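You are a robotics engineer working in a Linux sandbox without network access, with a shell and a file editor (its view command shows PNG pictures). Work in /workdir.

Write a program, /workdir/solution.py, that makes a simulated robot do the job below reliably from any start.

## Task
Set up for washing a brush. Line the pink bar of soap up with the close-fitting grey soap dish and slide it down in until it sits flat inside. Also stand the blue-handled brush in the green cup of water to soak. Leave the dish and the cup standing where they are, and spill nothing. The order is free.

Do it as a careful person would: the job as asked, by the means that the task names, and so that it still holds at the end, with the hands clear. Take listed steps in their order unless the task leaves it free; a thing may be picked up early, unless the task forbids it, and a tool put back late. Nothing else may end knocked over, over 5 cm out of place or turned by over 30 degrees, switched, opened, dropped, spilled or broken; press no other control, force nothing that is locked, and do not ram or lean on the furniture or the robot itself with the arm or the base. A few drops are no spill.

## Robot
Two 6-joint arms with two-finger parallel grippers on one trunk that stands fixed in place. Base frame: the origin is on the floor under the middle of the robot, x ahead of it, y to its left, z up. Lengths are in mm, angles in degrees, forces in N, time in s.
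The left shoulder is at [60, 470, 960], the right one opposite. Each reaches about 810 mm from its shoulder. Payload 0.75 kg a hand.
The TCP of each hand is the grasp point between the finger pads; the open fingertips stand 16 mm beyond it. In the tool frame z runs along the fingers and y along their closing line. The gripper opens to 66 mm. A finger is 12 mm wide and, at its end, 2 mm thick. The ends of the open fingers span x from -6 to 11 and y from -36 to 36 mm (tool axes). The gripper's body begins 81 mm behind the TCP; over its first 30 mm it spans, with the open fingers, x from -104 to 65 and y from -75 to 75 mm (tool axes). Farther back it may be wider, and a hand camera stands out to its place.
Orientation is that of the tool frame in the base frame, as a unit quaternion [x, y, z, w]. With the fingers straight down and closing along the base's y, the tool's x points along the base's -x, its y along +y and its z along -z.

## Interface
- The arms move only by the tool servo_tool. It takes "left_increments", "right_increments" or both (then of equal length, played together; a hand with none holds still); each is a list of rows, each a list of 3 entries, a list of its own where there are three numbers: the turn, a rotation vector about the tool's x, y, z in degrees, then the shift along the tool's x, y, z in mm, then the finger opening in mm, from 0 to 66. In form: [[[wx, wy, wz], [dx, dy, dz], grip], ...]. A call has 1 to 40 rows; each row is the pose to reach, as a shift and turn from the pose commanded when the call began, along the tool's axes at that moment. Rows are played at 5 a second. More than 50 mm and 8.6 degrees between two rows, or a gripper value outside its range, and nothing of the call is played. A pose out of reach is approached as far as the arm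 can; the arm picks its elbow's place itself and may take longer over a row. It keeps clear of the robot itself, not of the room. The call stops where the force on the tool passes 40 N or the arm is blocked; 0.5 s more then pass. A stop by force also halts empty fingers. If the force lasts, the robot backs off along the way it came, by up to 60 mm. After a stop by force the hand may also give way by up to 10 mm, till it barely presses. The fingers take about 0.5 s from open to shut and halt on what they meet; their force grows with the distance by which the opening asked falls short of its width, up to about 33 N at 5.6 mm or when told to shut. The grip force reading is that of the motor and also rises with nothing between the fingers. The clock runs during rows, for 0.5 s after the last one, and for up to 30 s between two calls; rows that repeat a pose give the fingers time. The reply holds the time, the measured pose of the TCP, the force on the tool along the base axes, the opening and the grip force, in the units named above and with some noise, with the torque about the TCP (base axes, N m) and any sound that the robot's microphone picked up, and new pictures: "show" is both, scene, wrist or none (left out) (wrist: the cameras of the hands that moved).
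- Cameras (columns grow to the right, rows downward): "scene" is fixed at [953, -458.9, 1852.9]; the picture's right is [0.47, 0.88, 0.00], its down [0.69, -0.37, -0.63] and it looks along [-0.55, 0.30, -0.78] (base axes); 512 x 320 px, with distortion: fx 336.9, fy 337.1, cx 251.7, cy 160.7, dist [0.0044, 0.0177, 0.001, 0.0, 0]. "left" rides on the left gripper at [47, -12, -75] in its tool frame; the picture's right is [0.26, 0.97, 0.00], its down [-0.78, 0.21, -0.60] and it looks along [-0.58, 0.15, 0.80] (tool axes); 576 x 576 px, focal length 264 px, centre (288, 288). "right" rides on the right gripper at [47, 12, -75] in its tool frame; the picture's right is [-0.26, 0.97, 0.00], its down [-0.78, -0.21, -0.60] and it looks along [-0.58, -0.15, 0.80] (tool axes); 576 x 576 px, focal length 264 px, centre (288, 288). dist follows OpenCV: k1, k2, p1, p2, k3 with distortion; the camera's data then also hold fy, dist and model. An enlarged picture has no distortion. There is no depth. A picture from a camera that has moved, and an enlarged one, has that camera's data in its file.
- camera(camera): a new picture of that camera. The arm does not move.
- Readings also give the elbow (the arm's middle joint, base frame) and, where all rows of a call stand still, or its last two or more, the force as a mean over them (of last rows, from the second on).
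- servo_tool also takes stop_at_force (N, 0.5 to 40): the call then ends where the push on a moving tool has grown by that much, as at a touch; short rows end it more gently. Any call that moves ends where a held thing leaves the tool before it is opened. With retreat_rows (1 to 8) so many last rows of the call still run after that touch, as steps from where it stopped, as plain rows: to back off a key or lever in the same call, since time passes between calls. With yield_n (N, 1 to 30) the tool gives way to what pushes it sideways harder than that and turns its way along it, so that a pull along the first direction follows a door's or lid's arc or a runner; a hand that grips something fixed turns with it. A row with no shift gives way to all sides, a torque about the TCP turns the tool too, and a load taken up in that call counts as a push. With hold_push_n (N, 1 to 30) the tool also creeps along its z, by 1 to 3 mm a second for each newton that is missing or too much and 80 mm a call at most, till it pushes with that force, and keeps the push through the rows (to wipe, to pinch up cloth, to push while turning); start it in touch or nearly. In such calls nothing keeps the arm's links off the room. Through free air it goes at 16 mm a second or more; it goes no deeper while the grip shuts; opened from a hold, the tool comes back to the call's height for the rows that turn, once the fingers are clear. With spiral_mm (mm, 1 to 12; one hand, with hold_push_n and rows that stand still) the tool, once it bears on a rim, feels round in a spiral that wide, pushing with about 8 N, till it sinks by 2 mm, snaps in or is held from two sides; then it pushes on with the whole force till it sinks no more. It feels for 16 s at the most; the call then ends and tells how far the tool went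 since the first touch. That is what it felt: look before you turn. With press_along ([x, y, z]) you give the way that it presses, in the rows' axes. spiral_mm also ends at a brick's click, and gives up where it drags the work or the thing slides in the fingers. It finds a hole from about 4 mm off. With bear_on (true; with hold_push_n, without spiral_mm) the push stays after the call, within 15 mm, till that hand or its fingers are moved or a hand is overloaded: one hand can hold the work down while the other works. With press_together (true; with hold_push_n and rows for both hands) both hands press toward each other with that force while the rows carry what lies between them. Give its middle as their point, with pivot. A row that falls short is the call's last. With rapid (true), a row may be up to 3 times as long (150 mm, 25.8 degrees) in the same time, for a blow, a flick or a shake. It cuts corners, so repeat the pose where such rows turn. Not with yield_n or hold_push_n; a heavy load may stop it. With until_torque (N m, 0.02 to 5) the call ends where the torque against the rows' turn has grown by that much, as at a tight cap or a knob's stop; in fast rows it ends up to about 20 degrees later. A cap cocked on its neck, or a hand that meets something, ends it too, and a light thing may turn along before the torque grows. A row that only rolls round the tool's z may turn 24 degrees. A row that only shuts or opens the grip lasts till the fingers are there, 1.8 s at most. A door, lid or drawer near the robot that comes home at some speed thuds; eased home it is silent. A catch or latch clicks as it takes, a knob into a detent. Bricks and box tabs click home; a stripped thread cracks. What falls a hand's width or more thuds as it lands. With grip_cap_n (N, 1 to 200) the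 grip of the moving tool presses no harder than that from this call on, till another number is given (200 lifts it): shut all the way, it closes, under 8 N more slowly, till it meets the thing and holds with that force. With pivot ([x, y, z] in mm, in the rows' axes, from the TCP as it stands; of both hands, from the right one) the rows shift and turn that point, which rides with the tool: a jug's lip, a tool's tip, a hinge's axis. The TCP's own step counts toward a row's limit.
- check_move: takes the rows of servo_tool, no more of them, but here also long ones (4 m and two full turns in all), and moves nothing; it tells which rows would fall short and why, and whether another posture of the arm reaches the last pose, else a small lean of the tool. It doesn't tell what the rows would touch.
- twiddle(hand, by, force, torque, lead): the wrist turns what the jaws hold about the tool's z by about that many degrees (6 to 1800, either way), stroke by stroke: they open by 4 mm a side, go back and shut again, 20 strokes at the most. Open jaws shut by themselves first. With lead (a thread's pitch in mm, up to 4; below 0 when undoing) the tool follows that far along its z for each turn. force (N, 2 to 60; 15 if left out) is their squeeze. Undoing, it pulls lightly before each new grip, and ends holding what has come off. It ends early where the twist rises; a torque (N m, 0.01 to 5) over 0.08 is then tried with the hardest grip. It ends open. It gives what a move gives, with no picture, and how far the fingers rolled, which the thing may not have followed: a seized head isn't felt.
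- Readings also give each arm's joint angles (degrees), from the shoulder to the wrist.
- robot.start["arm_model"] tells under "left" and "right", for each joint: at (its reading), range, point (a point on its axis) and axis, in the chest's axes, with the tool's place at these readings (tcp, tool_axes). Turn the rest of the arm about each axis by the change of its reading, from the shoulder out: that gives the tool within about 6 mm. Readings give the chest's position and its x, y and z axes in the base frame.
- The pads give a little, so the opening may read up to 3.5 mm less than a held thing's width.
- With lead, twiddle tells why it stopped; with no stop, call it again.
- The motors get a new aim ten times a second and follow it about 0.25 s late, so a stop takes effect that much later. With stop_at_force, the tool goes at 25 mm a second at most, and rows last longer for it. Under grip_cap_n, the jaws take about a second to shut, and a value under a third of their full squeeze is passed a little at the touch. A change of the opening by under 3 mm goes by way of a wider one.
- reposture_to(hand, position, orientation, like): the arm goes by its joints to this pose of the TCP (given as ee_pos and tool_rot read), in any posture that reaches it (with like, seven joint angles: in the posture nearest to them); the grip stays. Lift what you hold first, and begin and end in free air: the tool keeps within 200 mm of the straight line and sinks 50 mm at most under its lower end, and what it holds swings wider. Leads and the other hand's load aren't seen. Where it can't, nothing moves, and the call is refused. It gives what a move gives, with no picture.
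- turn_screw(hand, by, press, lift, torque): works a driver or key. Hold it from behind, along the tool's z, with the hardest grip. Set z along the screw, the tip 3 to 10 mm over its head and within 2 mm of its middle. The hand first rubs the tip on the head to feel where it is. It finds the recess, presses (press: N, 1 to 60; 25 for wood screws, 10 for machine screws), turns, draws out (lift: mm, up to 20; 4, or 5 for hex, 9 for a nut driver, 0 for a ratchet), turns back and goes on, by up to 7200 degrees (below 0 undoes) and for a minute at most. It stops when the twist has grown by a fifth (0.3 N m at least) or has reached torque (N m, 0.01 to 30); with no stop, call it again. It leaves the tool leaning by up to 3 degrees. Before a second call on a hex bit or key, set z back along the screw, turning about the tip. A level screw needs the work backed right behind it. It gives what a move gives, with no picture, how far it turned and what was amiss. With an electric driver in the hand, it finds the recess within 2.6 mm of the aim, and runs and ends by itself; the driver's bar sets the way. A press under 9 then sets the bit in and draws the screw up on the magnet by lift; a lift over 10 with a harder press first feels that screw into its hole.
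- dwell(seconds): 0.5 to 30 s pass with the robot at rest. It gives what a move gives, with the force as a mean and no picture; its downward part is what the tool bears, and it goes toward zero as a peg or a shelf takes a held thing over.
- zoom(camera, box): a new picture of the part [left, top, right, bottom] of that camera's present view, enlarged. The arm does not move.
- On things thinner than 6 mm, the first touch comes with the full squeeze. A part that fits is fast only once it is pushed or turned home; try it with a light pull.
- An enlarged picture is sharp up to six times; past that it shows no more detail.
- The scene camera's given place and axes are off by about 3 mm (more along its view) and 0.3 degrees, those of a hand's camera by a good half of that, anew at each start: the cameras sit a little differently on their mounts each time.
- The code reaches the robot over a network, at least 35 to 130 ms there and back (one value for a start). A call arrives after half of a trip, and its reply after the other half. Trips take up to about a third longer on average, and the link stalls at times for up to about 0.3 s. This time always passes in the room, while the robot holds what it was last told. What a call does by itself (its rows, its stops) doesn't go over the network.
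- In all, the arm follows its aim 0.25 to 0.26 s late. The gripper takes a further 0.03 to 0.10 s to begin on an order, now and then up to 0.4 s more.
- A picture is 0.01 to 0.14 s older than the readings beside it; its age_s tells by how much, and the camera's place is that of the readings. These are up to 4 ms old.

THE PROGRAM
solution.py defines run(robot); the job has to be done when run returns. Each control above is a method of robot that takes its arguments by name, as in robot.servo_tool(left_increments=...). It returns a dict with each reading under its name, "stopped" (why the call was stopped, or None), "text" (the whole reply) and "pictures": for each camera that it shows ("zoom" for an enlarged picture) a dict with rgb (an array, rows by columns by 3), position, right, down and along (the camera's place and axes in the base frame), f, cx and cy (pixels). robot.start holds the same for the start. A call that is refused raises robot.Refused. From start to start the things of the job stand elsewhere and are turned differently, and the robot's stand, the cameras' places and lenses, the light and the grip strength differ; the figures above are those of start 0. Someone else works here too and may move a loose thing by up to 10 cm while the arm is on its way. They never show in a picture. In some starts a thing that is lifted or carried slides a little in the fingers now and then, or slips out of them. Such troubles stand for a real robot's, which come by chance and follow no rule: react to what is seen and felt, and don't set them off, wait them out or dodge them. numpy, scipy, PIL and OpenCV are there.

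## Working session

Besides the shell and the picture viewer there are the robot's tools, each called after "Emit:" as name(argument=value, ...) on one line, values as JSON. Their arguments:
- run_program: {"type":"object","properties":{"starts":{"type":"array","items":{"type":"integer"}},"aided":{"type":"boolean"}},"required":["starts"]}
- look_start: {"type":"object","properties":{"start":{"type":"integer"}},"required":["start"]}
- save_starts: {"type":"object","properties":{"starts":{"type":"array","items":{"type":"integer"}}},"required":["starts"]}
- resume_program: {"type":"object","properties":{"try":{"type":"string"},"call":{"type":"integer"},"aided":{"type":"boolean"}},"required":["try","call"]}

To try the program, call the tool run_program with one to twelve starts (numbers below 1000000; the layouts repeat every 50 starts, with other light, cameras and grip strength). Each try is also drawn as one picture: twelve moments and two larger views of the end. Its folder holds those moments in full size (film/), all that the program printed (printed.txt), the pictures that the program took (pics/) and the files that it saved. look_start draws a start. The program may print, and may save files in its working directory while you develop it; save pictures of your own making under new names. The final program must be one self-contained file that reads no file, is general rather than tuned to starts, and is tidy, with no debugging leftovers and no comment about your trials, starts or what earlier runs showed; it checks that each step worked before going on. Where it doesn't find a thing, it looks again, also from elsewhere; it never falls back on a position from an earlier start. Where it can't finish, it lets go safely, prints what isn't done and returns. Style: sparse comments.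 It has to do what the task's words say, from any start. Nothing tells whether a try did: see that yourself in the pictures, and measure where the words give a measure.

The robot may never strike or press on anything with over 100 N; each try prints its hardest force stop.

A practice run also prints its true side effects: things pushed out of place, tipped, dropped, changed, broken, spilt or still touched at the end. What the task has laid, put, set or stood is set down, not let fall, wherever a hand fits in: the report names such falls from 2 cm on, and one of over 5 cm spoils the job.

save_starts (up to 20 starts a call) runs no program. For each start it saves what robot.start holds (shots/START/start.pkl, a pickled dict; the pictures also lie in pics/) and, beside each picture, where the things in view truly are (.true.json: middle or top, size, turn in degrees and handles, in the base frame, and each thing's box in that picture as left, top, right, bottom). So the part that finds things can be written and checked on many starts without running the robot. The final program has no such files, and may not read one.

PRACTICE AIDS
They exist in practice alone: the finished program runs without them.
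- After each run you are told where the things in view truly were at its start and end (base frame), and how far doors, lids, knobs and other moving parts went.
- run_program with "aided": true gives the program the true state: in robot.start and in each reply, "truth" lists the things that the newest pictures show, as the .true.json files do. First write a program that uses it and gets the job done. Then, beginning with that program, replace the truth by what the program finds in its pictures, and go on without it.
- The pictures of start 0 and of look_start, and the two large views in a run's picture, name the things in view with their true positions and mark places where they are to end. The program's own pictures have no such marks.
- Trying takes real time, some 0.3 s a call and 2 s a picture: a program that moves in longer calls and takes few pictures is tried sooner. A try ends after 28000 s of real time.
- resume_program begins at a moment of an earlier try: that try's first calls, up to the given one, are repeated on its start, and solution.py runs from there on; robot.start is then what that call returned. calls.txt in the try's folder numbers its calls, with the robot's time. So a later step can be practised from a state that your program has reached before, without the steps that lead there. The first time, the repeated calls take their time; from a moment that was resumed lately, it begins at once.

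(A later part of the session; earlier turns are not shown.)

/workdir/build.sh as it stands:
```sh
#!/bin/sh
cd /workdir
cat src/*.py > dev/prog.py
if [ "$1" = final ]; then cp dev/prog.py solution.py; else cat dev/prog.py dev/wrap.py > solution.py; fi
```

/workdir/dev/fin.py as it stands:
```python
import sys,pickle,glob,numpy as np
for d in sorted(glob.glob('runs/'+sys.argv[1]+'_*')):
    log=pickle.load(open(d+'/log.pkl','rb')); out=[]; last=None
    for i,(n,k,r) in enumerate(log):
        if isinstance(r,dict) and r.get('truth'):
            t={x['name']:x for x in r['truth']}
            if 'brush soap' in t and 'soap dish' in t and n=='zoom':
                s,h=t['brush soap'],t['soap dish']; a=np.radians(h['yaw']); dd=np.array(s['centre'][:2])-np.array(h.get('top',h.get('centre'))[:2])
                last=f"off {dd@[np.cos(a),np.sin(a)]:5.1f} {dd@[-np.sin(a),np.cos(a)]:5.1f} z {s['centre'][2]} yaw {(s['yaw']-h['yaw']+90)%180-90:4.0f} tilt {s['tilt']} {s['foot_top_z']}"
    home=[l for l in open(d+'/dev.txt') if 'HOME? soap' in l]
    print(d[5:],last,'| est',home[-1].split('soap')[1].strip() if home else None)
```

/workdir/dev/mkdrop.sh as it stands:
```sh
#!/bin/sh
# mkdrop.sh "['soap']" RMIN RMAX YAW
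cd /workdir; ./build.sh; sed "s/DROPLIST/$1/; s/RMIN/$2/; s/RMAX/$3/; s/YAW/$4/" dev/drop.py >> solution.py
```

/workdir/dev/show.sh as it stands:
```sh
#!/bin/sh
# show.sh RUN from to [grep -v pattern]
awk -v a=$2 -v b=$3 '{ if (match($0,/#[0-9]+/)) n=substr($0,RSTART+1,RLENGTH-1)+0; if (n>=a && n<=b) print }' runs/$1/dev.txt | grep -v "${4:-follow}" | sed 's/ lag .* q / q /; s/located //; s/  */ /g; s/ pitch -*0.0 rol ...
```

Emit:
run_program(starts=[103,122,101,105,109,110,114,116,118,120], aided=true)

```text
start 103: the program ran to its end; ended at 111 s after 95 calls; force stops 0; side effects: none; picture: runs/032_start103/film.png
truly, at the start (base frame, mm): brush soap middle [437.0, -225.0, 875.0], turned -174.0 degrees; soap dish top [522.0, -4.0, 870.0], turned -97.0 degrees; blue flat brush middle [432.0, 129.0, 866.0], turned 22.0 degrees; mixing cup middle [438.0, 237.0, 910.0], turned -14.0 degrees; soap dish middle [522.0, -4.0, 872.0], turned -97.0 degrees; blue flat brush bristles middle [529.0, 168.0, 864.0], turned to 0.4 degrees (shut 0.0, open 55.0)
truly, at the end (base frame, mm): brush soap middle [523.0, -7.0, 884.0], turned -95.0 degrees; soap dish top [522.0, -4.0, 870.0], turned -97.0 degrees; blue flat brush middle [432.0, 129.0, 866.0], turned 22.0 degrees; mixing cup middle [438.0, 237.0, 910.0], turned -14.0 degrees
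truly, parts that move: blue flat brush bristles turns from 0 (shut) to 55 (open) degrees: 0.4 at the start, 0.4 to 0.4 on the way, 0.4 at the end; wide flat brush bristles turns from 0 (shut) to 55 (open) degrees: 0.6 at the start, 0.6 to 0.6 on the way, 0.6 at the end
DROP soap [-25.0 -40.4  55.0] yaw -10.2 pitch -0.0
Setback with the soap: dropped on purpose.
Done: the soap lies in the dish and the brush stands in the cup.
cpu 15 calls 95

start 122: the program ran to its end; ended at 111 s after 93 calls; force stops 0; side effects: none; picture: runs/032_start122/film.png
truly, at the start (base frame, mm): brush soap middle [544.0, -193.0, 875.0], turned -88.0 degrees; soap dish top [513.0, -77.0, 870.0], turned -14.0 degrees; blue flat brush middle [389.0, -60.0, 866.0], turned 85.0 degrees; mixing cup middle [403.0, 189.0, 910.0], turned -118.0 degrees; blue flat brush bristles middle [398.0, 45.0, 864.0], turned to 0.4 degrees (shut 0.0, open 55.0); soap dish middle [513.0, -77.0, 872.0], turned -14.0 degrees
truly, at the end (base frame, mm): brush soap middle [514.0, -76.0, 884.0], turned 163.0 degrees; soap dish top [513.0, -76.0, 870.0], turned -14.0 degrees; blue flat brush middle [389.0, -60.0, 866.0], turned 85.0 degrees; mixing cup middle [403.0, 189.0, 910.0], turned -118.0 degrees; wide flat brush middle [620.0, -498.0, 866.0], turned 83.0 degrees
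truly, parts that move: blue flat brush bristles turns from 0 (shut) to 55 (open) degrees: 0.4 at the start, 0.4 to 0.4 on the way, 0.4 at the end; wide flat brush bristles turns from 0 (shut) to 55 (open) degrees: 0.6 at the start, 0.6 to 0.6 on the way, 0.6 at the end; mist bottle button slides from 0 (shut) to 6 (open) mm: -0 at the start, -0 to -0 on the way, -0 at the end
DROP soap [-55.1 -24.2  55.0] yaw -164.5 pitch -0.
Setback with the soap: dropped on purpose.
Done: the soap lies in the dish and the brush stands in the cup.
cpu 17 calls 93

start 101: the program ran to its end; ended at 106 s after 88 calls; force stops 0; side effects: none; picture: runs/032_start101/film.png
truly, at the start (base frame, mm): brush soap middle [563.0, -288.0, 875.0], turned -6.0 degrees; soap dish top [538.0, -132.0, 870.0], turned -61.0 degrees; blue flat brush middle [400.0, -2.0, 866.0], turned -70.0 degrees; mixing cup middle [472.0, 303.0, 910.0], turned -165.0 degrees; blue flat brush bristles middle [437.0, -100.0, 864.0], turned to 0.4 degrees (shut 0.0, open 55.0); soap dish middle [538.0, -132.0, 872.0], turned -61.0 degrees
truly, at the end (base frame, mm): brush soap middle [536.0, -132.0, 884.0], turned 113.0 degrees; soap dish top [536.0, -133.0, 870.0], turned -62.0 degrees; blue flat brush middle [400.0, -2.0, 866.0], turned -70.0 degrees; mixing cup middle [472.0, 303.0, 910.0], turned -165.0 degrees
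truly, parts that move: blue flat brush bristles turns from 0 (shut) to 55 (open) degrees: 0.4 at the start, 0.4 to 0.4 on the way, 0.4 at the end; wide flat brush bristles turns from 0 (shut) to 55 (open) degrees: 0.6 at the start, 0.6 to 0.6 on the way, 0.6 at the end; mist bottle button slides from 0 (shut) to 6 (open) mm: -0 at the start, -0 to -0 on the way, -0 at the end
DROP soap [-35.0 -18.3  55.0] yaw -52.6 pitch -0.0
Setback with the soap: dropped on purpose.
Done: the soap lies in the dish and the brush stands in the cup.
cpu 16 calls 88

start 105: the program ran to its end; ended at 126 s after 104 calls; force stops 0; side effects: none; picture: runs/032_start105/film.png
truly, at the start (base frame, mm): brush soap middle [422.0, -210.0, 875.0], turned 1.0 degrees; soap dish top [456.0, -32.0, 870.0], turned -124.0 degrees; blue flat brush middle [432.0, 232.0, 866.0], turned -126.0 degrees; mixing cup middle [557.0, 167.0, 910.0], turned -104.0 degrees; blue flat brush bristles middle [371.0, 147.0, 864.0], turned to 0.4 degrees (shut 0.0, open 55.0); soap dish middle [456.0, -32.0, 872.0], turned -124.0 degrees
truly, at the end (base frame, mm): brush soap middle [457.0, -32.0, 884.0], turned -127.0 degrees; soap dish top [456.0, -32.0, 870.0], turned -124.0 degrees; blue flat brush middle [432.0, 232.0, 866.0], turned -126.0 degrees; mixing cup middle [557.0, 167.0, 910.0], turned -104.0 degrees; blue flat brush bristles middle [371.0, 147.0, 864.0], turned to 0.4 degrees (shut 0.0, open 55.0)
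truly, parts that move: blue flat brush bristles turns from 0 (shut) to 55 (open) degrees: 0.4 at the start, 0.4 to 0.4 on the way, 0.4 at the end; wide flat brush bristles turns from 0 (shut) to 55 (open) degrees: 0.6 at the start, 0.6 to 0.6 on the way, 0.6 at the end
Setback with the soap: the soap is not where it was.
DROP soap [-38.3  42.5  55.0] yaw 140.9 pitch -0.0
Setback with the soap: dropped on purpose.
Done: the soap lies in the dish and the brush stands in the cup.
cpu 17 calls 104

start 109: the program ran to its end; ended at 183 s after 136 calls; force stops 0; side effects: none; picture: runs/032_start109/film.png
truly, at the start (base frame, mm): brush soap middle [457.0, -349.0, 875.0], turned 163.0 degrees; soap dish top [428.0, -146.0, 870.0], turned -169.0 degrees; blue flat brush middle [468.0, -13.0, 866.0], turned 163.0 degrees; mixing cup middle [507.0, 128.0, 910.0], turned -130.0 degrees; soap dish middle [428.0, -146.0, 872.0], turned -169.0 degrees; blue flat brush bristles middle [368.0, 18.0, 864.0], turned to 0.4 degrees (shut 0.0, open 55.0)
truly, at the end (base frame, mm): brush soap middle [430.0, -145.0, 884.0], turned 12.0 degrees; soap dish top [428.0, -146.0, 870.0], turned -169.0 degrees; blue flat brush middle [468.0, -13.0, 866.0], turned 163.0 degrees; mixing cup middle [507.0, 128.0, 910.0], turned -130.0 degrees
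truly, parts that move: blue flat brush bristles turns from 0 (shut) to 55 (open) degrees: 0.4 at the start, 0.4 to 0.4 on the way, 0.4 at the end; wide flat brush bristles turns from 0 (shut) to 55 (open) degrees: 0.6 at the start, 0.6 to 0.6 on the way, 0.6 at the end
DROP soap [ 16.8 -43.7  55.0] yaw 147.7 pitch -0.0
Setback with the soap: dropped on purpose.
Setback with the soap: it slipped out.
Setback with the soap: it slipped out.
Done: the soap lies in the dish and the brush stands in the cup.
cpu 21 calls 136

start 110: the program ran to its end; ended at 52 s after 53 calls; force stops 0; side effects: none; picture: runs/032_start110/film.png
truly, at the start (base frame, mm): brush soap middle [394.0, -358.0, 875.0], turned 84.0 degrees; soap dish top [437.0, -177.0, 870.0], turned 137.0 degrees; blue flat brush middle [364.0, 51.0, 866.0], turned -71.0 degrees; mixing cup middle [522.0, 223.0, 910.0], turned -81.0 degrees; soap dish middle [437.0, -177.0, 872.0], turned 137.0 degrees; blue flat brush bristles middle [398.0, -49.0, 864.0], turned to 0.4 degrees (shut 0.0, open 55.0)
truly, at the end (base frame, mm): brush soap middle [435.0, -187.0, 884.0], turned 143.0 degrees; soap dish top [437.0, -177.0, 870.0], turned 137.0 degrees; blue flat brush middle [364.0, 51.0, 866.0], turned -71.0 degrees; mixing cup middle [522.0, 223.0, 910.0], turned -81.0 degrees; soap dish middle [437.0, -177.0, 872.0], turned 137.0 degrees; wide flat brush middle [620.0, -548.0, 866.0], turned 83.0 degrees; wide flat brush bristles middle [633.0, -434.0, 866.0], turned to 0.6 degrees (shut 0.0, open 55.0)
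truly, parts that move: blue flat brush bristles turns from 0 (shut) to 55 (open) degrees: 0.4 at the start, 0.4 to 0.4 on the way, 0.4 at the end; wide flat brush bristles turns from 0 (shut) to 55 (open) degrees: 0.6 at the start, 0.6 to 0.6 on the way, 0.6 at the end
Setback with the soap: the soap is not where it was.
DROP soap [-14.9  28.1  55.0] yaw 21.9 pitch -0.0 
Setback with the soap: dropped on purpose.
Done: the soap lies in the dish and the brush stands in the cup.
cpu 9 calls 53

start 114: the program ran to its end; ended at 97 s after 86 calls; force stops 0; side effects: none; picture: runs/032_start114/film.png
truly, at the start (base frame, mm): brush soap middle [427.0, -245.0, 875.0], turned -170.0 degrees; soap dish top [414.0, -33.0, 870.0], turned 61.0 degrees; blue flat brush middle [232.0, -13.0, 866.0], turned 92.0 degrees; mixing cup middle [389.0, 153.0, 910.0], turned -3.0 degrees; blue flat brush bristles middle [227.0, 92.0, 864.0], turned to 0.4 degrees (shut 0.0, open 55.0); soap dish middle [414.0, -33.0, 872.0], turned 61.0 degrees
truly, at the end (base frame, mm): brush soap middle [417.0, -35.0, 884.0], turned -118.0 degrees; soap dish top [414.0, -33.0, 870.0], turned 61.0 degrees; blue flat brush middle [232.0, -13.0, 866.0], turned 92.0 degrees; mixing cup middle [389.0, 153.0, 910.0], turned -3.0 degrees; wide flat brush middle [520.0, -548.0, 866.0], turned 83.0 degrees; wide flat brush bristles middle [533.0, -434.0, 866.0], turned to 0.6 degrees (shut 0.0, open 55.0); cobalt blue paint tube middle [610.0, -559.0, 871.0], turned -72.0 degrees
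truly, parts that move: blue flat brush bristles turns from 0 (shut) to 55 (open) degrees: 0.4 at the start, 0.4 to 0.4 on the way, 0.4 at the end; wide flat brush bristles turns from 0 (shut) to 55 (open) degrees: 0.6 at the start, 0.6 to 0.6 on the way, 0.6 at the end; mist bottle button slides from 0 (shut) to 6 (open) mm: -0 at the start, -0 to -0 on the way, -0 at the end
DROP soap [-44.5 -18.1  55.0] yaw 23.8 pitch -0.0 
Setback with the soap: dropped on purpose.
Done: the soap lies in the dish and the brush stands in the cup.
cpu 16 calls 86

start 116: the program ran to its end; ended at 139 s after 110 calls; force stops 0; side effects: none; picture: runs/032_start116/film.png
truly, at the start (base frame, mm): brush soap middle [524.0, -331.0, 875.0], turned 87.0 degrees; soap dish top [478.0, -85.0, 870.0], turned -103.0 degrees; blue flat brush middle [386.0, 197.0, 866.0], turned -95.0 degrees; mixing cup middle [585.0, 309.0, 910.0], turned 28.0 degrees; blue flat brush bristles middle [377.0, 93.0, 864.0], turned to 0.4 degrees (shut 0.0, open 55.0); soap dish middle [478.0, -85.0, 872.0], turned -103.0 degrees
truly, at the end (base frame, mm): brush soap middle [481.0, -85.0, 884.0], turned -107.0 degrees; soap dish top [479.0, -85.0, 870.0], turned -106.0 degrees; blue flat brush middle [386.0, 197.0, 866.0], turned -95.0 degrees; mixing cup middle [585.0, 309.0, 910.0], turned 28.0 degrees
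truly, parts that move: blue flat brush bristles turns from 0 (shut) to 55 (open) degrees: 0.4 at the start, 0.4 to 0.4 on the way, 0.4 at the end; wide flat brush bristles turns from 0 (shut) to 55 (open) degrees: 0.6 at the start, 0.6 to 0.6 on the way, 0.6 at the end; mist bottle button slides from 0 (shut) to 6 (open) mm: -0 at the start, -0 to -0 on the way, -0 at the end
Setback with the soap: it slipped out.
Done: the soap lies in the dish and the brush stands in the cup.
cpu 17 calls 110

start 118: the program ran to its end; ended at 138 s after 111 calls; force stops 0; side effects: none; picture: runs/032_start118/film.png
truly, at the start (base frame, mm): brush soap middle [426.0, -217.0, 875.0], turned -122.0 degrees; soap dish top [568.0, -50.0, 870.0], turned 86.0 degrees; blue flat brush middle [470.0, 115.0, 866.0], turned 137.0 degrees; mixing cup middle [506.0, 309.0, 910.0], turned 12.0 degrees; blue flat brush bristles middle [393.0, 186.0, 864.0], turned to 0.4 degrees (shut 0.0, open 55.0); soap dish middle [568.0, -50.0, 872.0], turned 86.0 degrees
truly, at the end (base frame, mm): brush soap middle [577.0, -45.0, 884.0], turned -94.0 degrees; soap dish top [575.0, -47.0, 870.0], turned 88.0 degrees; blue flat brush middle [470.0, 115.0, 866.0], turned 137.0 degrees; mixing cup middle [506.0, 309.0, 910.0], turned 12.0 degrees; blue flat brush bristles middle [393.0, 186.0, 864.0], turned to 0.4 degrees (shut 0.0, open 55.0)
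truly, parts that move: blue flat brush bristles turns from 0 (shut) to 55 (open) degrees: 0.4 at the start, 0.4 to 0.4 on the way, 0.4 at the end; wide flat brush bristles turns from 0 (shut) to 55 (open) degrees: 0.6 at the start, 0.6 to 0.6 on the way, 0.6 at the end
DROP soap [-19.2  58.2  55.0] yaw -27.6 pitch -0.0
Setback with the soap: dropped on purpose.
Done: the soap lies in the dish and the brush stands in the cup.
cpu 19 calls 111

start 120: the program ran to its end; ended at 130 s after 112 calls; force stops 0; side effects: none; picture: runs/032_start120/film.png
truly, at the start (base frame, mm): brush soap middle [552.0, -392.0, 875.0], turned -19.0 degrees; soap dish top [533.0, -176.0, 870.0], turned -64.0 degrees; blue flat brush middle [456.0, 120.0, 866.0], turned -118.0 degrees; mixing cup middle [589.0, 363.0, 910.0], turned 60.0 degrees; blue flat brush bristles middle [407.0, 27.0, 864.0], turned to 0.4 degrees (shut 0.0, open 55.0); soap dish middle [533.0, -176.0, 872.0], turned -64.0 degrees
truly, at the end (base frame, mm): brush soap middle [532.0, -174.0, 884.0], turned 114.0 degrees; soap dish top [533.0, -176.0, 870.0], turned -64.0 degrees; blue flat brush middle [456.0, 120.0, 866.0], turned -118.0 degrees; mixing cup middle [589.0, 363.0, 910.0], turned 60.0 degrees
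truly, parts that move: blue flat brush bristles turns from 0 (shut) to 55 (open) degrees: 0.4 at the start, 0.4 to 0.4 on the way, 0.4 at the end; wide flat brush bristles turns from 0 (shut) to 55 (open) degrees: 0.6 at the start, 0.6 to 0.6 on the way, 0.6 at the end; mist bottle button slides from 0 (shut) to 6 (open) mm: -0 at the start, -0 to -0 on the way, -0 at the end
Setback with the soap: the soap is not where it was.
DROP soap [24.7 26.2 55.0] yaw -136.3 pitch -0.0 r
Setback with the soap: dropped on purpose.
Done: the soap lies in the dish and the brush stands in the cup.
cpu 17 calls 112
```

```bash
cd /workdir && python dev/fin.py 032; grep -c RAKED runs/032_*/dev.txt | tr '\n' ' '; ./build.sh final; awk 'length>120' solution.py | head; python -m pyflakes solution.py 2>&1 | head; wc -l solution.py; cp -r src dev/src_v6
```

```text
032_start101 off  -0.9   0.5 z 884.0 yaw   -5 tilt 0 [869.0, 899.0] | est True [ 1.3  1.2 24.1] yaw -2.3 pitch 3.3 roll -1.0
032_start103 off   2.9   1.4 z 884.0 yaw    2 tilt 0 [869.0, 899.0] | est True [-3.0 -1.3 24.2] yaw 4.5 pitch 4.6 roll 2.1
032_start105 off  -0.6   0.8 z 884.0 yaw   -3 tilt 0 [869.0, 899.0] | est True [ 1.7 -0.2 24.9] yaw -5.1 pitch 1.4 roll 0.9
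032_start109 off  -2.2  -0.6 z 884.0 yaw    1 tilt 0 [869.0, 899.0] | est True [ 0.3 -0.3 24.6] yaw 1.6 pitch 1.3 roll -0.9
032_start110 off  -5.4   8.7 z 884.0 yaw    6 tilt 0 [869.0, 899.0] | est True [-7.1  8.8 25.7] yaw 4.8 pitch -2.0 roll 0.9
032_start114 off  -0.3  -3.6 z 884.0 yaw    1 tilt 0 [869.0, 899.0] | est True [-0.7 -2.7 24.8] yaw -0.6 pitch -0.7 roll 1.0
032_start116 off  -0.6   1.9 z 884.0 yaw   -1 tilt 0 [869.0, 899.0] | est True [-1.4 -1.5 25.6] yaw 0.4 pitch 1.1 roll 1.0
032_start118 off   2.1  -1.9 z 884.0 yaw   -2 tilt 0 [869.0, 899.0] | est True [ 0.7 -1.8 25.3] yaw -1.5 pitch 2.1 roll 2.8
032_start120 off  -2.2  -0.0 z 884.0 yaw   -2 tilt 0 [869.0, 899.0] | est True [ 2.0  1.0 24.7] yaw -3.2 pitch -1.8 roll 0.0
032_start122 off   1.0   0.2 z 884.0 yaw   -3 tilt 0 [869.0, 899.0] | est True [-1.6  0.9 26.2] yaw -1.6 pitch -1.0 roll 1.9
runs/032_start101/dev.txt:0 runs/032_start103/dev.txt:0 runs/032_start105/dev.txt:0 runs/032_start109/dev.txt:0 runs/032_start110/dev.txt:0 runs/032_start114/dev.txt:0 runs/032_start116/dev.txt:1 runs/032_start118/dev.txt:1 runs/032_start120/dev.txt:0 runs/032_start122/dev.txt:0         fits = [self.refine(views, images, guess, leeway * self.freedom, REACHES[REACHES <= most]) for most in (reach, 3)]
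RAIL = np.array([*product((-20, 22), np.linspace(-75, 75, 9), (-81, -97, -113)), *product((-20, 22), (-35, 35), [-135])])
BRACKET = np.array([[x, y, z] for x, z in ((-104, -93), (-83, -101), (-62, -110), (-118, -122), (-30, -120), (-85, -138))
python3.13: No module named pyflakes
1367 solution.py
```

```bash
cd /workdir && dev/mkdrop.sh "['soap']" 52 72 10
```

```text
(no output)
```

Emit:
run_program(starts=[19,2,24,28,34,7,103,122,48,33], aided=true)

```text
start 19: the program ran to its end; ended at 192 s after 150 calls; force stops 0; side effects: none; picture: runs/033_start19/film.png
truly, at the start (base frame, mm): brush soap middle [472.0, -228.0, 875.0], turned -104.0 degrees; soap dish top [484.0, -30.0, 870.0], turned -148.0 degrees; blue flat brush middle [336.0, 231.0, 866.0], turned -86.0 degrees; mixing cup middle [483.0, 249.0, 910.0], turned -90.0 degrees; blue flat brush bristles middle [343.0, 127.0, 864.0], turned to 0.4 degrees (shut 0.0, open 55.0); soap dish middle [484.0, -30.0, 872.0], turned -148.0 degrees
truly, at the end (base frame, mm): brush soap middle [484.0, -31.0, 884.0], turned -149.0 degrees; soap dish top [484.0, -30.0, 870.0], turned -148.0 degrees; blue flat brush middle [336.0, 231.0, 866.0], turned -86.0 degrees; mixing cup middle [483.0, 249.0, 910.0], turned -90.0 degrees; wide flat brush middle [620.0, -498.0, 866.0], turned 83.0 degrees
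truly, parts that move: blue flat brush bristles turns from 0 (shut) to 55 (open) degrees: 0.4 at the start, 0.4 to 0.4 on the way, 0.4 at the end; wide flat brush bristles turns from 0 (shut) to 55 (open) degrees: 0.6 at the start, 0.6 to 0.6 on the way, 0.6 at the end
Setback with the soap: it slipped out.
Setback with the soap: it slipped out.
DROP soap [ -1.9 -52.8  55.0] yaw -11.9 pitch -0.0
Setback with the soap: dropped on purpose.
Done: the soap lies in the dish and the brush stands in the cup.
cpu 24 calls 150

start 2: the program ran to its end; ended at 135 s after 105 calls; force stops 0; side effects: none; picture: runs/033_start2/film.png
truly, at the start (base frame, mm): brush soap middle [457.0, -263.0, 875.0], turned 29.0 degrees; soap dish top [529.0, -86.0, 870.0], turned -139.0 degrees; blue flat brush middle [487.0, 33.0, 866.0], turned -168.0 degrees; mixing cup middle [520.0, 174.0, 910.0], turned -138.0 degrees; blue flat brush bristles middle [384.0, 11.0, 864.0], turned to 0.4 degrees (shut 0.0, open 55.0); soap dish middle [529.0, -86.0, 872.0], turned -139.0 degrees
truly, at the end (base frame, mm): brush soap middle [531.0, -85.0, 884.0], turned 40.0 degrees; soap dish top [529.0, -86.0, 870.0], turned -140.0 degrees; blue flat brush middle [487.0, 33.0, 866.0], turned -168.0 degrees; mixing cup middle [520.0, 174.0, 910.0], turned -138.0 degrees
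truly, parts that move: blue flat brush bristles turns from 0 (shut) to 55 (open) degrees: 0.4 at the start, 0.4 to 0.4 on the way, 0.4 at the end; wide flat brush bristles turns from 0 (shut) to 55 (open) degrees: 0.6 at the start, 0.6 to 0.6 on the way, 0.6 at the end; mist bottle button slides from 0 (shut) to 6 (open) mm: -0 at the start, -0 to -0 on the way, -0 at the end
DROP soap [ -5.1 -55.3  55.0] yaw 10.6 pitch -0.0 
Setback with the soap: dropped on purpose.
Done: the soap lies in the dish and the brush stands in the cup.
cpu 17 calls 105

start 24: the program ran to its end; ended at 128 s after 101 calls; force stops 0; side effects: none; picture: runs/033_start24/film.png
truly, at the start (base frame, mm): brush soap middle [451.0, -408.0, 875.0], turned 172.0 degrees; soap dish top [526.0, -49.0, 870.0], turned 52.0 degrees; blue flat brush middle [402.0, 159.0, 866.0], turned -84.0 degrees; mixing cup middle [559.0, 288.0, 910.0], turned -124.0 degrees; blue flat brush bristles middle [412.0, 55.0, 864.0], turned to 0.4 degrees (shut 0.0, open 55.0); soap dish middle [526.0, -49.0, 872.0], turned 52.0 degrees
truly, at the end (base frame, mm): brush soap middle [525.0, -50.0, 884.0], turned -128.0 degrees; soap dish top [526.0, -49.0, 870.0], turned 52.0 degrees; blue flat brush middle [402.0, 159.0, 866.0], turned -84.0 degrees; mixing cup middle [559.0, 288.0, 910.0], turned -124.0 degrees
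truly, parts that move: blue flat brush bristles turns from 0 (shut) to 55 (open) degrees: 0.4 at the start, 0.4 to 0.4 on the way, 0.4 at the end; wide flat brush bristles turns from 0 (shut) to 55 (open) degrees: 0.6 at the start, 0.6 to 0.6 on the way, 0.6 at the end
DROP soap [-64.7   9.2  55.0] yaw -166.4 pitch -0.
Setback with the soap: dropped on purpose.
Done: the soap lies in the dish and the brush stands in the cup.
cpu 15 calls 101

start 28: the program ran to its end; ended at 124 s after 106 calls; force stops 0; side effects: none; picture: runs/033_start28/film.png
truly, at the start (base frame, mm): brush soap middle [416.0, -265.0, 875.0], turned 120.0 degrees; soap dish top [529.0, -205.0, 870.0], turned -93.0 degrees; blue flat brush middle [436.0, -6.0, 866.0], turned 85.0 degrees; mixing cup middle [508.0, 190.0, 910.0], turned 65.0 degrees; soap dish middle [529.0, -205.0, 872.0], turned -93.0 degrees; blue flat brush bristles middle [445.0, 99.0, 864.0], turned to 0.4 degrees (shut 0.0, open 55.0)
truly, at the end (base frame, mm): brush soap middle [533.0, -204.0, 884.0], turned -93.0 degrees; soap dish top [531.0, -206.0, 870.0], turned -94.0 degrees; blue flat brush middle [436.0, -6.0, 866.0], turned 85.0 degrees; mixing cup middle [508.0, 190.0, 910.0], turned 65.0 degrees
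truly, parts that move: blue flat brush bristles turns from 0 (shut) to 55 (open) degrees: 0.4 at the start, 0.4 to 0.4 on the way, 0.4 at the end; wide flat brush bristles turns from 0 (shut) to 55 (open) degrees: 0.6 at the start, 0.6 to 0.6 on the way, 0.6 at the end
Setback with the soap: the soap is not where it was.
DROP soap [19.8 53.4 55.0] yaw -2.5 pitch -0.0 rol
Setback with the soap: dropped on purpose.
Done: the soap lies in the dish and the brush stands in the cup.
cpu 18 calls 106

start 34: the program ran to its end; ended at 90 s after 85 calls; force stops 0; side effects: none; picture: runs/033_start34/film.png
truly, at the start (base frame, mm): brush soap middle [417.0, -278.0, 875.0], turned -117.0 degrees; soap dish top [424.0, -102.0, 870.0], turned -128.0 degrees; blue flat brush middle [410.0, 211.0, 866.0], turned -84.0 degrees; mixing cup middle [561.0, 152.0, 910.0], turned -103.0 degrees; blue flat brush bristles middle [422.0, 107.0, 864.0], turned to 0.4 degrees (shut 0.0, open 55.0); soap dish middle [424.0, -102.0, 872.0], turned -128.0 degrees
truly, at the end (base frame, mm): brush soap middle [423.0, -102.0, 884.0], turned 52.0 degrees; soap dish top [424.0, -102.0, 870.0], turned -128.0 degrees; blue flat brush middle [410.0, 211.0, 866.0], turned -84.0 degrees; mixing cup middle [561.0, 152.0, 910.0], turned -103.0 degrees
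truly, parts that move: blue flat brush bristles turns from 0 (shut) to 55 (open) degrees: 0.4 at the start, 0.4 to 0.4 on the way, 0.4 at the end; wide flat brush bristles turns from 0 (shut) to 55 (open) degrees: 0.6 at the start, 0.6 to 0.6 on the way, 0.6 at the end
DROP soap [-60.0 -19.8  55.0] yaw -175.3 pitch -0.
Setback with the soap: dropped on purpose.
Done: the soap lies in the dish and the brush stands in the cup.
cpu 15 calls 85

start 7: the program ran to its end; ended at 131 s after 107 calls; force stops 0; side effects: none; picture: runs/033_start7/film.png
truly, at the start (base frame, mm): brush soap middle [510.0, -222.0, 875.0], turned 87.0 degrees; soap dish top [461.0, -47.0, 870.0], turned 148.0 degrees; blue flat brush middle [388.0, 292.0, 866.0], turned -76.0 degrees; mixing cup middle [531.0, 249.0, 910.0], turned 53.0 degrees; blue flat brush bristles middle [413.0, 190.0, 864.0], turned to 0.4 degrees (shut 0.0, open 55.0); soap dish middle [461.0, -47.0, 872.0], turned 148.0 degrees; wide flat brush middle [620.0, -448.0, 866.0], turned 83.0 degrees
truly, at the end (base frame, mm): brush soap middle [462.0, -45.0, 884.0], turned -34.0 degrees; soap dish top [461.0, -47.0, 870.0], turned 148.0 degrees; blue flat brush middle [388.0, 292.0, 866.0], turned -76.0 degrees; mixing cup middle [531.0, 249.0, 910.0], turned 53.0 degrees; blue flat brush bristles middle [413.0, 190.0, 864.0], turned to 0.4 degrees (shut 0.0, open 55.0); wide flat brush middle [620.0, -448.0, 866.0], turned 83.0 degrees
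truly, parts that move: blue flat brush bristles turns from 0 (shut) to 55 (open) degrees: 0.4 at the start, 0.4 to 0.4 on the way, 0.4 at the end; wide flat brush bristles turns from 0 (shut) to 55 (open) degrees: 0.6 at the start, 0.6 to 0.6 on the way, 0.6 at the end; mist bottle button slides from 0 (shut) to 6 (open) mm: -0 at the start, -0 to -0 on the way, -0 at the end
DROP soap [-32.4  61.5  55.0] yaw 7.5 pitch -0.0 r
Setback with the soap: dropped on purpose.
Done: the soap lies in the dish and the brush stands in the cup.
cpu 16 calls 107

start 103: the program ran to its end; ended at 158 s after 127 calls; force stops 0; side effects: none; picture: runs/033_start103/film.png
truly, at the start (base frame, mm): brush soap middle [437.0, -225.0, 875.0], turned -174.0 degrees; soap dish top [522.0, -4.0, 870.0], turned -97.0 degrees; blue flat brush middle [432.0, 129.0, 866.0], turned 22.0 degrees; mixing cup middle [438.0, 237.0, 910.0], turned -14.0 degrees; soap dish middle [522.0, -4.0, 872.0], turned -97.0 degrees; blue flat brush bristles middle [529.0, 168.0, 864.0], turned to 0.4 degrees (shut 0.0, open 55.0)
truly, at the end (base frame, mm): brush soap middle [520.0, 17.0, 884.0], turned -125.0 degrees; soap dish top [520.0, 18.0, 870.0], turned -125.0 degrees; blue flat brush middle [432.0, 129.0, 866.0], turned 22.0 degrees; mixing cup middle [438.0, 237.0, 910.0], turned -14.0 degrees
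truly, parts that move: blue flat brush bristles turns from 0 (shut) to 55 (open) degrees: 0.4 at the start, 0.4 to 0.4 on the way, 0.4 at the end; wide flat brush bristles turns from 0 (shut) to 55 (open) degrees: 0.6 at the start, 0.6 to 0.6 on the way, 0.6 at the end
DROP soap [-33.3 -53.9  55.0] yaw -3.4 pitch -0.0 
Setback with the soap: dropped on purpose.
Done: the soap lies in the dish and the brush stands in the cup.
cpu 18 calls 127

start 122: the program ran to its end; ended at 195 s after 150 calls; force stops 0; side effects: none; picture: runs/033_start122/film.png
truly, at the start (base frame, mm): brush soap middle [544.0, -193.0, 875.0], turned -88.0 degrees; soap dish top [513.0, -77.0, 870.0], turned -14.0 degrees; blue flat brush middle [389.0, -60.0, 866.0], turned 85.0 degrees; mixing cup middle [403.0, 189.0, 910.0], turned -118.0 degrees; blue flat brush bristles middle [398.0, 45.0, 864.0], turned to 0.4 degrees (shut 0.0, open 55.0); soap dish middle [513.0, -77.0, 872.0], turned -14.0 degrees
truly, at the end (base frame, mm): brush soap middle [512.0, -75.0, 884.0], turned -12.0 degrees; soap dish top [512.0, -77.0, 870.0], turned -11.0 degrees; blue flat brush middle [389.0, -60.0, 866.0], turned 85.0 degrees; mixing cup middle [403.0, 189.0, 910.0], turned -118.0 degrees; wide flat brush middle [620.0, -498.0, 866.0], turned 83.0 degrees
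truly, parts that move: blue flat brush bristles turns from 0 (shut) to 55 (open) degrees: 0.4 at the start, 0.4 to 0.4 on the way, 0.4 at the end; wide flat brush bristles turns from 0 (shut) to 55 (open) degrees: 0.6 at the start, 0.6 to 0.6 on the way, 0.6 at the end; mist bottle button slides from 0 (shut) to 6 (open) mm: -0 at the start, -0 to -0 on the way, -0 at the end
Setback with the soap: the soap is not where it was.
DROP soap [16.0 69.2 55.0] yaw 13.6 pitch -0.0 rol
Setback with the soap: dropped on purpose.
Setback with the soap: the fingers missed it or caught something else too.
Done: the soap lies in the dish and the brush stands in the cup.
cpu 24 calls 150

start 48: the program ran to its end; ended at 145 s after 113 calls; force stops 0; side effects: none; picture: runs/033_start48/film.png
truly, at the start (base frame, mm): brush soap middle [626.0, -204.0, 875.0], turned -59.0 degrees; soap dish top [600.0, -70.0, 870.0], turned 0.0 degrees; blue flat brush middle [586.0, 94.0, 866.0], turned 102.0 degrees; mixing cup middle [556.0, 247.0, 910.0], turned 107.0 degrees; blue flat brush bristles middle [564.0, 197.0, 864.0], turned to 0.4 degrees (shut 0.0, open 55.0); soap dish middle [600.0, -70.0, 872.0], turned 0.0 degrees
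truly, at the end (base frame, mm): brush soap middle [600.0, -69.0, 884.0], turned 1.0 degrees; soap dish top [600.0, -70.0, 870.0], turned 0.0 degrees; blue flat brush middle [586.0, 94.0, 866.0], turned 102.0 degrees; mixing cup middle [556.0, 247.0, 910.0], turned 107.0 degrees
truly, parts that move: blue flat brush bristles turns from 0 (shut) to 55 (open) degrees: 0.4 at the start, 0.4 to 0.4 on the way, 0.4 at the end; wide flat brush bristles turns from 0 (shut) to 55 (open) degrees: 0.6 at the start, 0.6 to 0.6 on the way, 0.6 at the end; mist bottle button slides from 0 (shut) to 6 (open) mm: -0 at the start, -0 to -0 on the way, -0 at the end
DROP soap [-40.8 -61.6  55.0] yaw -179.5 pitch -0.
Setback with the soap: dropped on purpose.
Done: the soap lies in the dish and the brush stands in the cup.
cpu 17 calls 113

start 33: the program ran to its end; ended at 143 s after 120 calls; force stops 0; side effects: none; picture: runs/033_start33/film.png
truly, at the start (base frame, mm): brush soap middle [586.0, -222.0, 875.0], turned 72.0 degrees; soap dish top [556.0, -34.0, 870.0], turned 97.0 degrees; blue flat brush middle [438.0, 176.0, 866.0], turned -90.0 degrees; mixing cup middle [615.0, 182.0, 910.0], turned -112.0 degrees; blue flat brush bristles middle [438.0, 71.0, 864.0], turned to 0.4 degrees (shut 0.0, open 55.0); soap dish middle [556.0, -34.0, 872.0], turned 97.0 degrees
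truly, at the end (base frame, mm): brush soap middle [554.0, -36.0, 884.0], turned 93.0 degrees; soap dish top [555.0, -34.0, 870.0], turned 96.0 degrees; blue flat brush middle [438.0, 176.0, 866.0], turned -90.0 degrees; mixing cup middle [615.0, 182.0, 910.0], turned -112.0 degrees
truly, parts that move: blue flat brush bristles turns from 0 (shut) to 55 (open) degrees: 0.4 at the start, 0.4 to 0.4 on the way, 0.4 at the end; wide flat brush bristles turns from 0 (shut) to 55 (open) degrees: 0.6 at the start, 0.6 to 0.6 on the way, 0.6 at the end; mist bottle button slides from 0 (shut) to 6 (open) mm: -0 at the start, -0 to -0 on the way, -0 at the end
Setback with the soap: it slipped out.
Setback with the soap: the soap is not where it was.
Setback with the soap: it slipped out.
Done: the soap lies in the dish and the brush stands in the cup.
cpu 24 calls 120
```

```bash
cd /workdir && python dev/fin.py 033 | cut -c1-70; grep -c RAKED runs/033_*/dev.txt | tr '\n' ' '; echo; dev/show.sh 033_start103 36 100 "hand \|inhand\|cup\|brush" | cut -c1-140
```

```text
033_start103 off   0.8   0.6 z 884.0 yaw    0 tilt 0 [869.0, 899.0] | 
033_start122 off  -0.4   2.0 z 884.0 yaw   -1 tilt 0 [869.0, 899.0] | 
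033_start19 off   0.5   0.8 z 884.0 yaw   -1 tilt 0 [869.0, 899.0] | e
033_start2 off  -2.2   0.5 z 884.0 yaw    0 tilt 0 [869.0, 899.0] | es
033_start24 off  -1.4   0.2 z 884.0 yaw    0 tilt 0 [869.0, 899.0] | e
033_start28 off  -2.1   1.9 z 884.0 yaw    1 tilt 0 [869.0, 899.0] | e
033_start33 off  -1.9   1.2 z 884.0 yaw   -3 tilt 0 [869.0, 899.0] | e
033_start34 off   0.6  -0.8 z 884.0 yaw    0 tilt 0 [869.0, 899.0] | e
033_start48 off   0.0   1.0 z 884.0 yaw    1 tilt 0 [869.0, 899.0] | e
033_start7 off   0.2  -2.2 z 884.0 yaw   -2 tilt 0 [869.0, 899.0] | es
runs/033_start103/dev.txt:1 runs/033_start122/dev.txt:1 runs/033_start19/dev.txt:1 runs/033_start2/dev.txt:1 runs/033_start24/dev.txt:1 runs/033_start28/dev.txt:0 runs/033_start33/dev.txt:0 runs/033_start34/dev.txt:0 runs/033_start48/dev.txt:1 runs/033_start7/dev.txt:1 
 #36 grip right 66 gap 66.0 force 0.0
 #38 t49.1 follow right miss [ 0.2 -0.1 0.0 -0.4 -0.2 2.0] q [ -0.2 -19.8 90.3 0.2 109.4 -0.2] F 8 gap 66.0
Setback with the soap: dropped on purpose.
 #42 detect dish [(0.83, [528.0, -7.0], 82)]
 #42 fit dish v1 sup 0.51 vis 1.00 [527.9 -7.9 860.0] yaw 82.4 d [ 0.0 0.0 0.4 1.9 -0.1 0.0]
 #43 detect soap [(1.0, [582.0, -53.0], 78)]
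 #52 detect soap [(1.0, [583.0, -53.0], 78)]
 #52 detect soap [(1.0, [583.0, -54.0], 78)]
 #53 detect soap [(1.0, [583.0, -53.0], 78)]
 #57 t59.6 follow right miss [-0.4 -0.1 0.3 -0.2 0.7 -1.5] q [45.2 45.0 43.8 -0.3 54.1 -0.2] F 29 gap 66.0
 #59 t62.4 follow right miss [ 0.2 0.0 -0.0 -1.3 0.8 -0.7] q [45.1 47.0 45.0 0.0 52.6 0.2] F 7 gap 66.0
 #60 t63.8 follow right miss [-0.1 0.2 -0.0 -0.9 -0.4 -1.7] q [45.0 47.1 44.9 0.0 52.9 0.1] F 29 gap 66.0
 #61 t65.2 follow right miss [-0.2 0.3 -0.0 -0.9 -0.4 -1.3] q [45.0 47.2 44.6 0.0 53.2 0.1] F 30 gap 66.0
 #63 grip right 0 gap 0.0 force 24.0
 #64 t70.5 follow right miss [-0.6 0.2 0.2 -0.8 -1.5 -3.7] q [45.0 50.7 45.1 -0.2 52.4 -0.3] F 10 gap 0.0
 #65 t72.1 follow right miss [ 0.5 -0.3 0.2 0.8 2.1 6.6] q [45.0 50.6 43.7 0.3 52.8 -0.3] F 9 gap 0.0
 #66 t73.5 follow right miss [ 0.7 -0.4 -0.2 1.5 1.7 5.4] q [45.0 50.5 44.2 0.0 52.2 0.2] F 31 gap 0.0
 #68 t83.3 follow right miss [ 0.8 -0.9 0.2 0.4 4.2 11.7] q [37.5 49.1 47.9 4.9 52.1 -9.7] F 30 gap 0.0
#68 RAKED (true tilt 6 [590.0, -54.0, 875.0])
 #69 grip right 14.0 gap 13.8 force 0.1
 #70 t87.0 follow right miss [-0.2 0.4 -0.2 0.8 -3.3 -6.0] q [37.1 48.6 47.0 4.8 53.9 -9.9] F 10 gap 14.0
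 #72 t93.7 follow right miss [ 0.0 0.1 -0.3 -0.0 -1.5 -0.5] q [ -0.4 -19.8 90.8 0.0 109.1 -0.1] F 8 gap 14.0
 #74 grip right 66 gap 66.0 force 0.1
 #76 detect dish [(0.88, [528.0, -8.0], 83)]
 #76 fit dish v1 sup 0.49 vis 1.00 [528.0 -7.4 860.0] yaw 82.7 d [0.0 0.0 0.3 0.5 0.0 0.0]
 #77 detect soap [(1.0, [595.0, -59.0], 59)]
 #78 detect soap [(1.0, [595.0, -59.0], 59)]
#80 GRASP soap right tilt -40 x 0 at [595.3 -59.3 875.0] yaw 58.6 0.1s
 #82 t104.0 follow right miss [ 0.2 -0.1 -0.1 0.7 0.8 0.5] q [ 32.6 42.7 51.4 21.4 50.7 145.6] F 20 gap 66.0
 #84 fit soap v2 sup 0.95 vis 1.72 [595.8 -59.2 875.7] yaw 59.1 pitch 3.1 roll 1.4 d [ 1.4 3.1 0.4 0.3 -0.4 0.7]
 #84 stamp 2.4 (true tilt 0 [591.0, -55.0, 875.0])
#84 GRASP soap right tilt -30 x 0 at [595.8 -59.2 875.7] yaw 59.1 pitch 3.1 roll 2.4 0.1s
 #85 t106.8 follow right miss [-0.2 0.0 0.1 0.3 -1.3 -1.8] q [ 33.6 45.2 44.4 15.0 57.7 151.9] F 31 gap 66.0
 #87 fit soap v2 sup 0.97 vis 1.72 [595.7 -59.4 875.8] yaw 58.7 pitch 1.2 roll 2.8 d [ 0.4 -1.9 -0.3 -0.2 0.0 0.1]
 #87 stamp 1.8 (true tilt 0 [591.0, -55.0, 875.0])
 #88 t110.6 follow right miss [ 0.1 -0.1 0.1 0.8 1.0 0.2] q [ 33.6 50.1 44.0 15.8 56.9 150.4] F 14 gap 66.0
 #90 fit soap v2 sup 0.95 vis 1.53 [595.5 -59.5 875.0] yaw 58.6 pitch -1.1 roll 1.6 d [-0.3 -2.3 -0.1 -0.2 0.1 -0.7]
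 #90 stamp 1.6 (true tilt 0 [591.0, -55.0, 875.0])
 #91 t113.9 follow right miss [ 1.3 -1.1 -0.6 3.3 0.3 15.4] q [ 33.1 51.6 45.1 17.5 54.7 148.9] F 25 gap 65.8
 #92 t115.5 follow right miss [ 1.4 -0.9 -1.2 4.7 -0.6 15.0] q [ 33.0 51.7 45.0 17.4 54.6 149.5] F 14 gap 65.8
 #94 fit soap v2 sup 0.97 vis 1.46 [596.4 -60.2 874.5] yaw 59.1 pitch -2.0 roll 2.0 d [ 0.4 -0.9 0.5 -0.1 -1.1 -0.5]
 #94 stamp 1.0 (true tilt 0 [592.0, -55.0, 875.0])
 #95 t118.4 follow right miss [-0.6 -0.3 0.9 -0.2 0.5 -6.0] q [ 33.3 52.5 47.2 17.7 52.8 146.1] F 13 gap 66.0
 #96 grip right 0 gap 53.0 force 30.2
 #97 t123.2 follow right miss [-0.9 0.5 0.4 -3.8 0.1 -2.7] q [ 33.5 49.7 44.9 16.2 57.3 147.7] F 9 gap 53.0
#97 PICKED soap gap 53.0
 #99 fit soap v1 sup 0.87 vis 0.77 [593.8 -59.0 913.5] yaw 60.7 pitch -0.9 roll 0.2 d [-0.0 1.2 1.3 1.2 -0.6 -1.1]
 #99 stamp -8.4 (true tilt 7 [589.0, -55.0, 916.0])
 #100 detect dish [(0.94, [527.0, 13.0], 55)]
 #100 fit dish v1 sup 0.25 vis 0.57 [527.5 -10.7 860.0] yaw 81.7 d [ 0.0 0.0 -1.7 -3.2 0.4 0.0]
```

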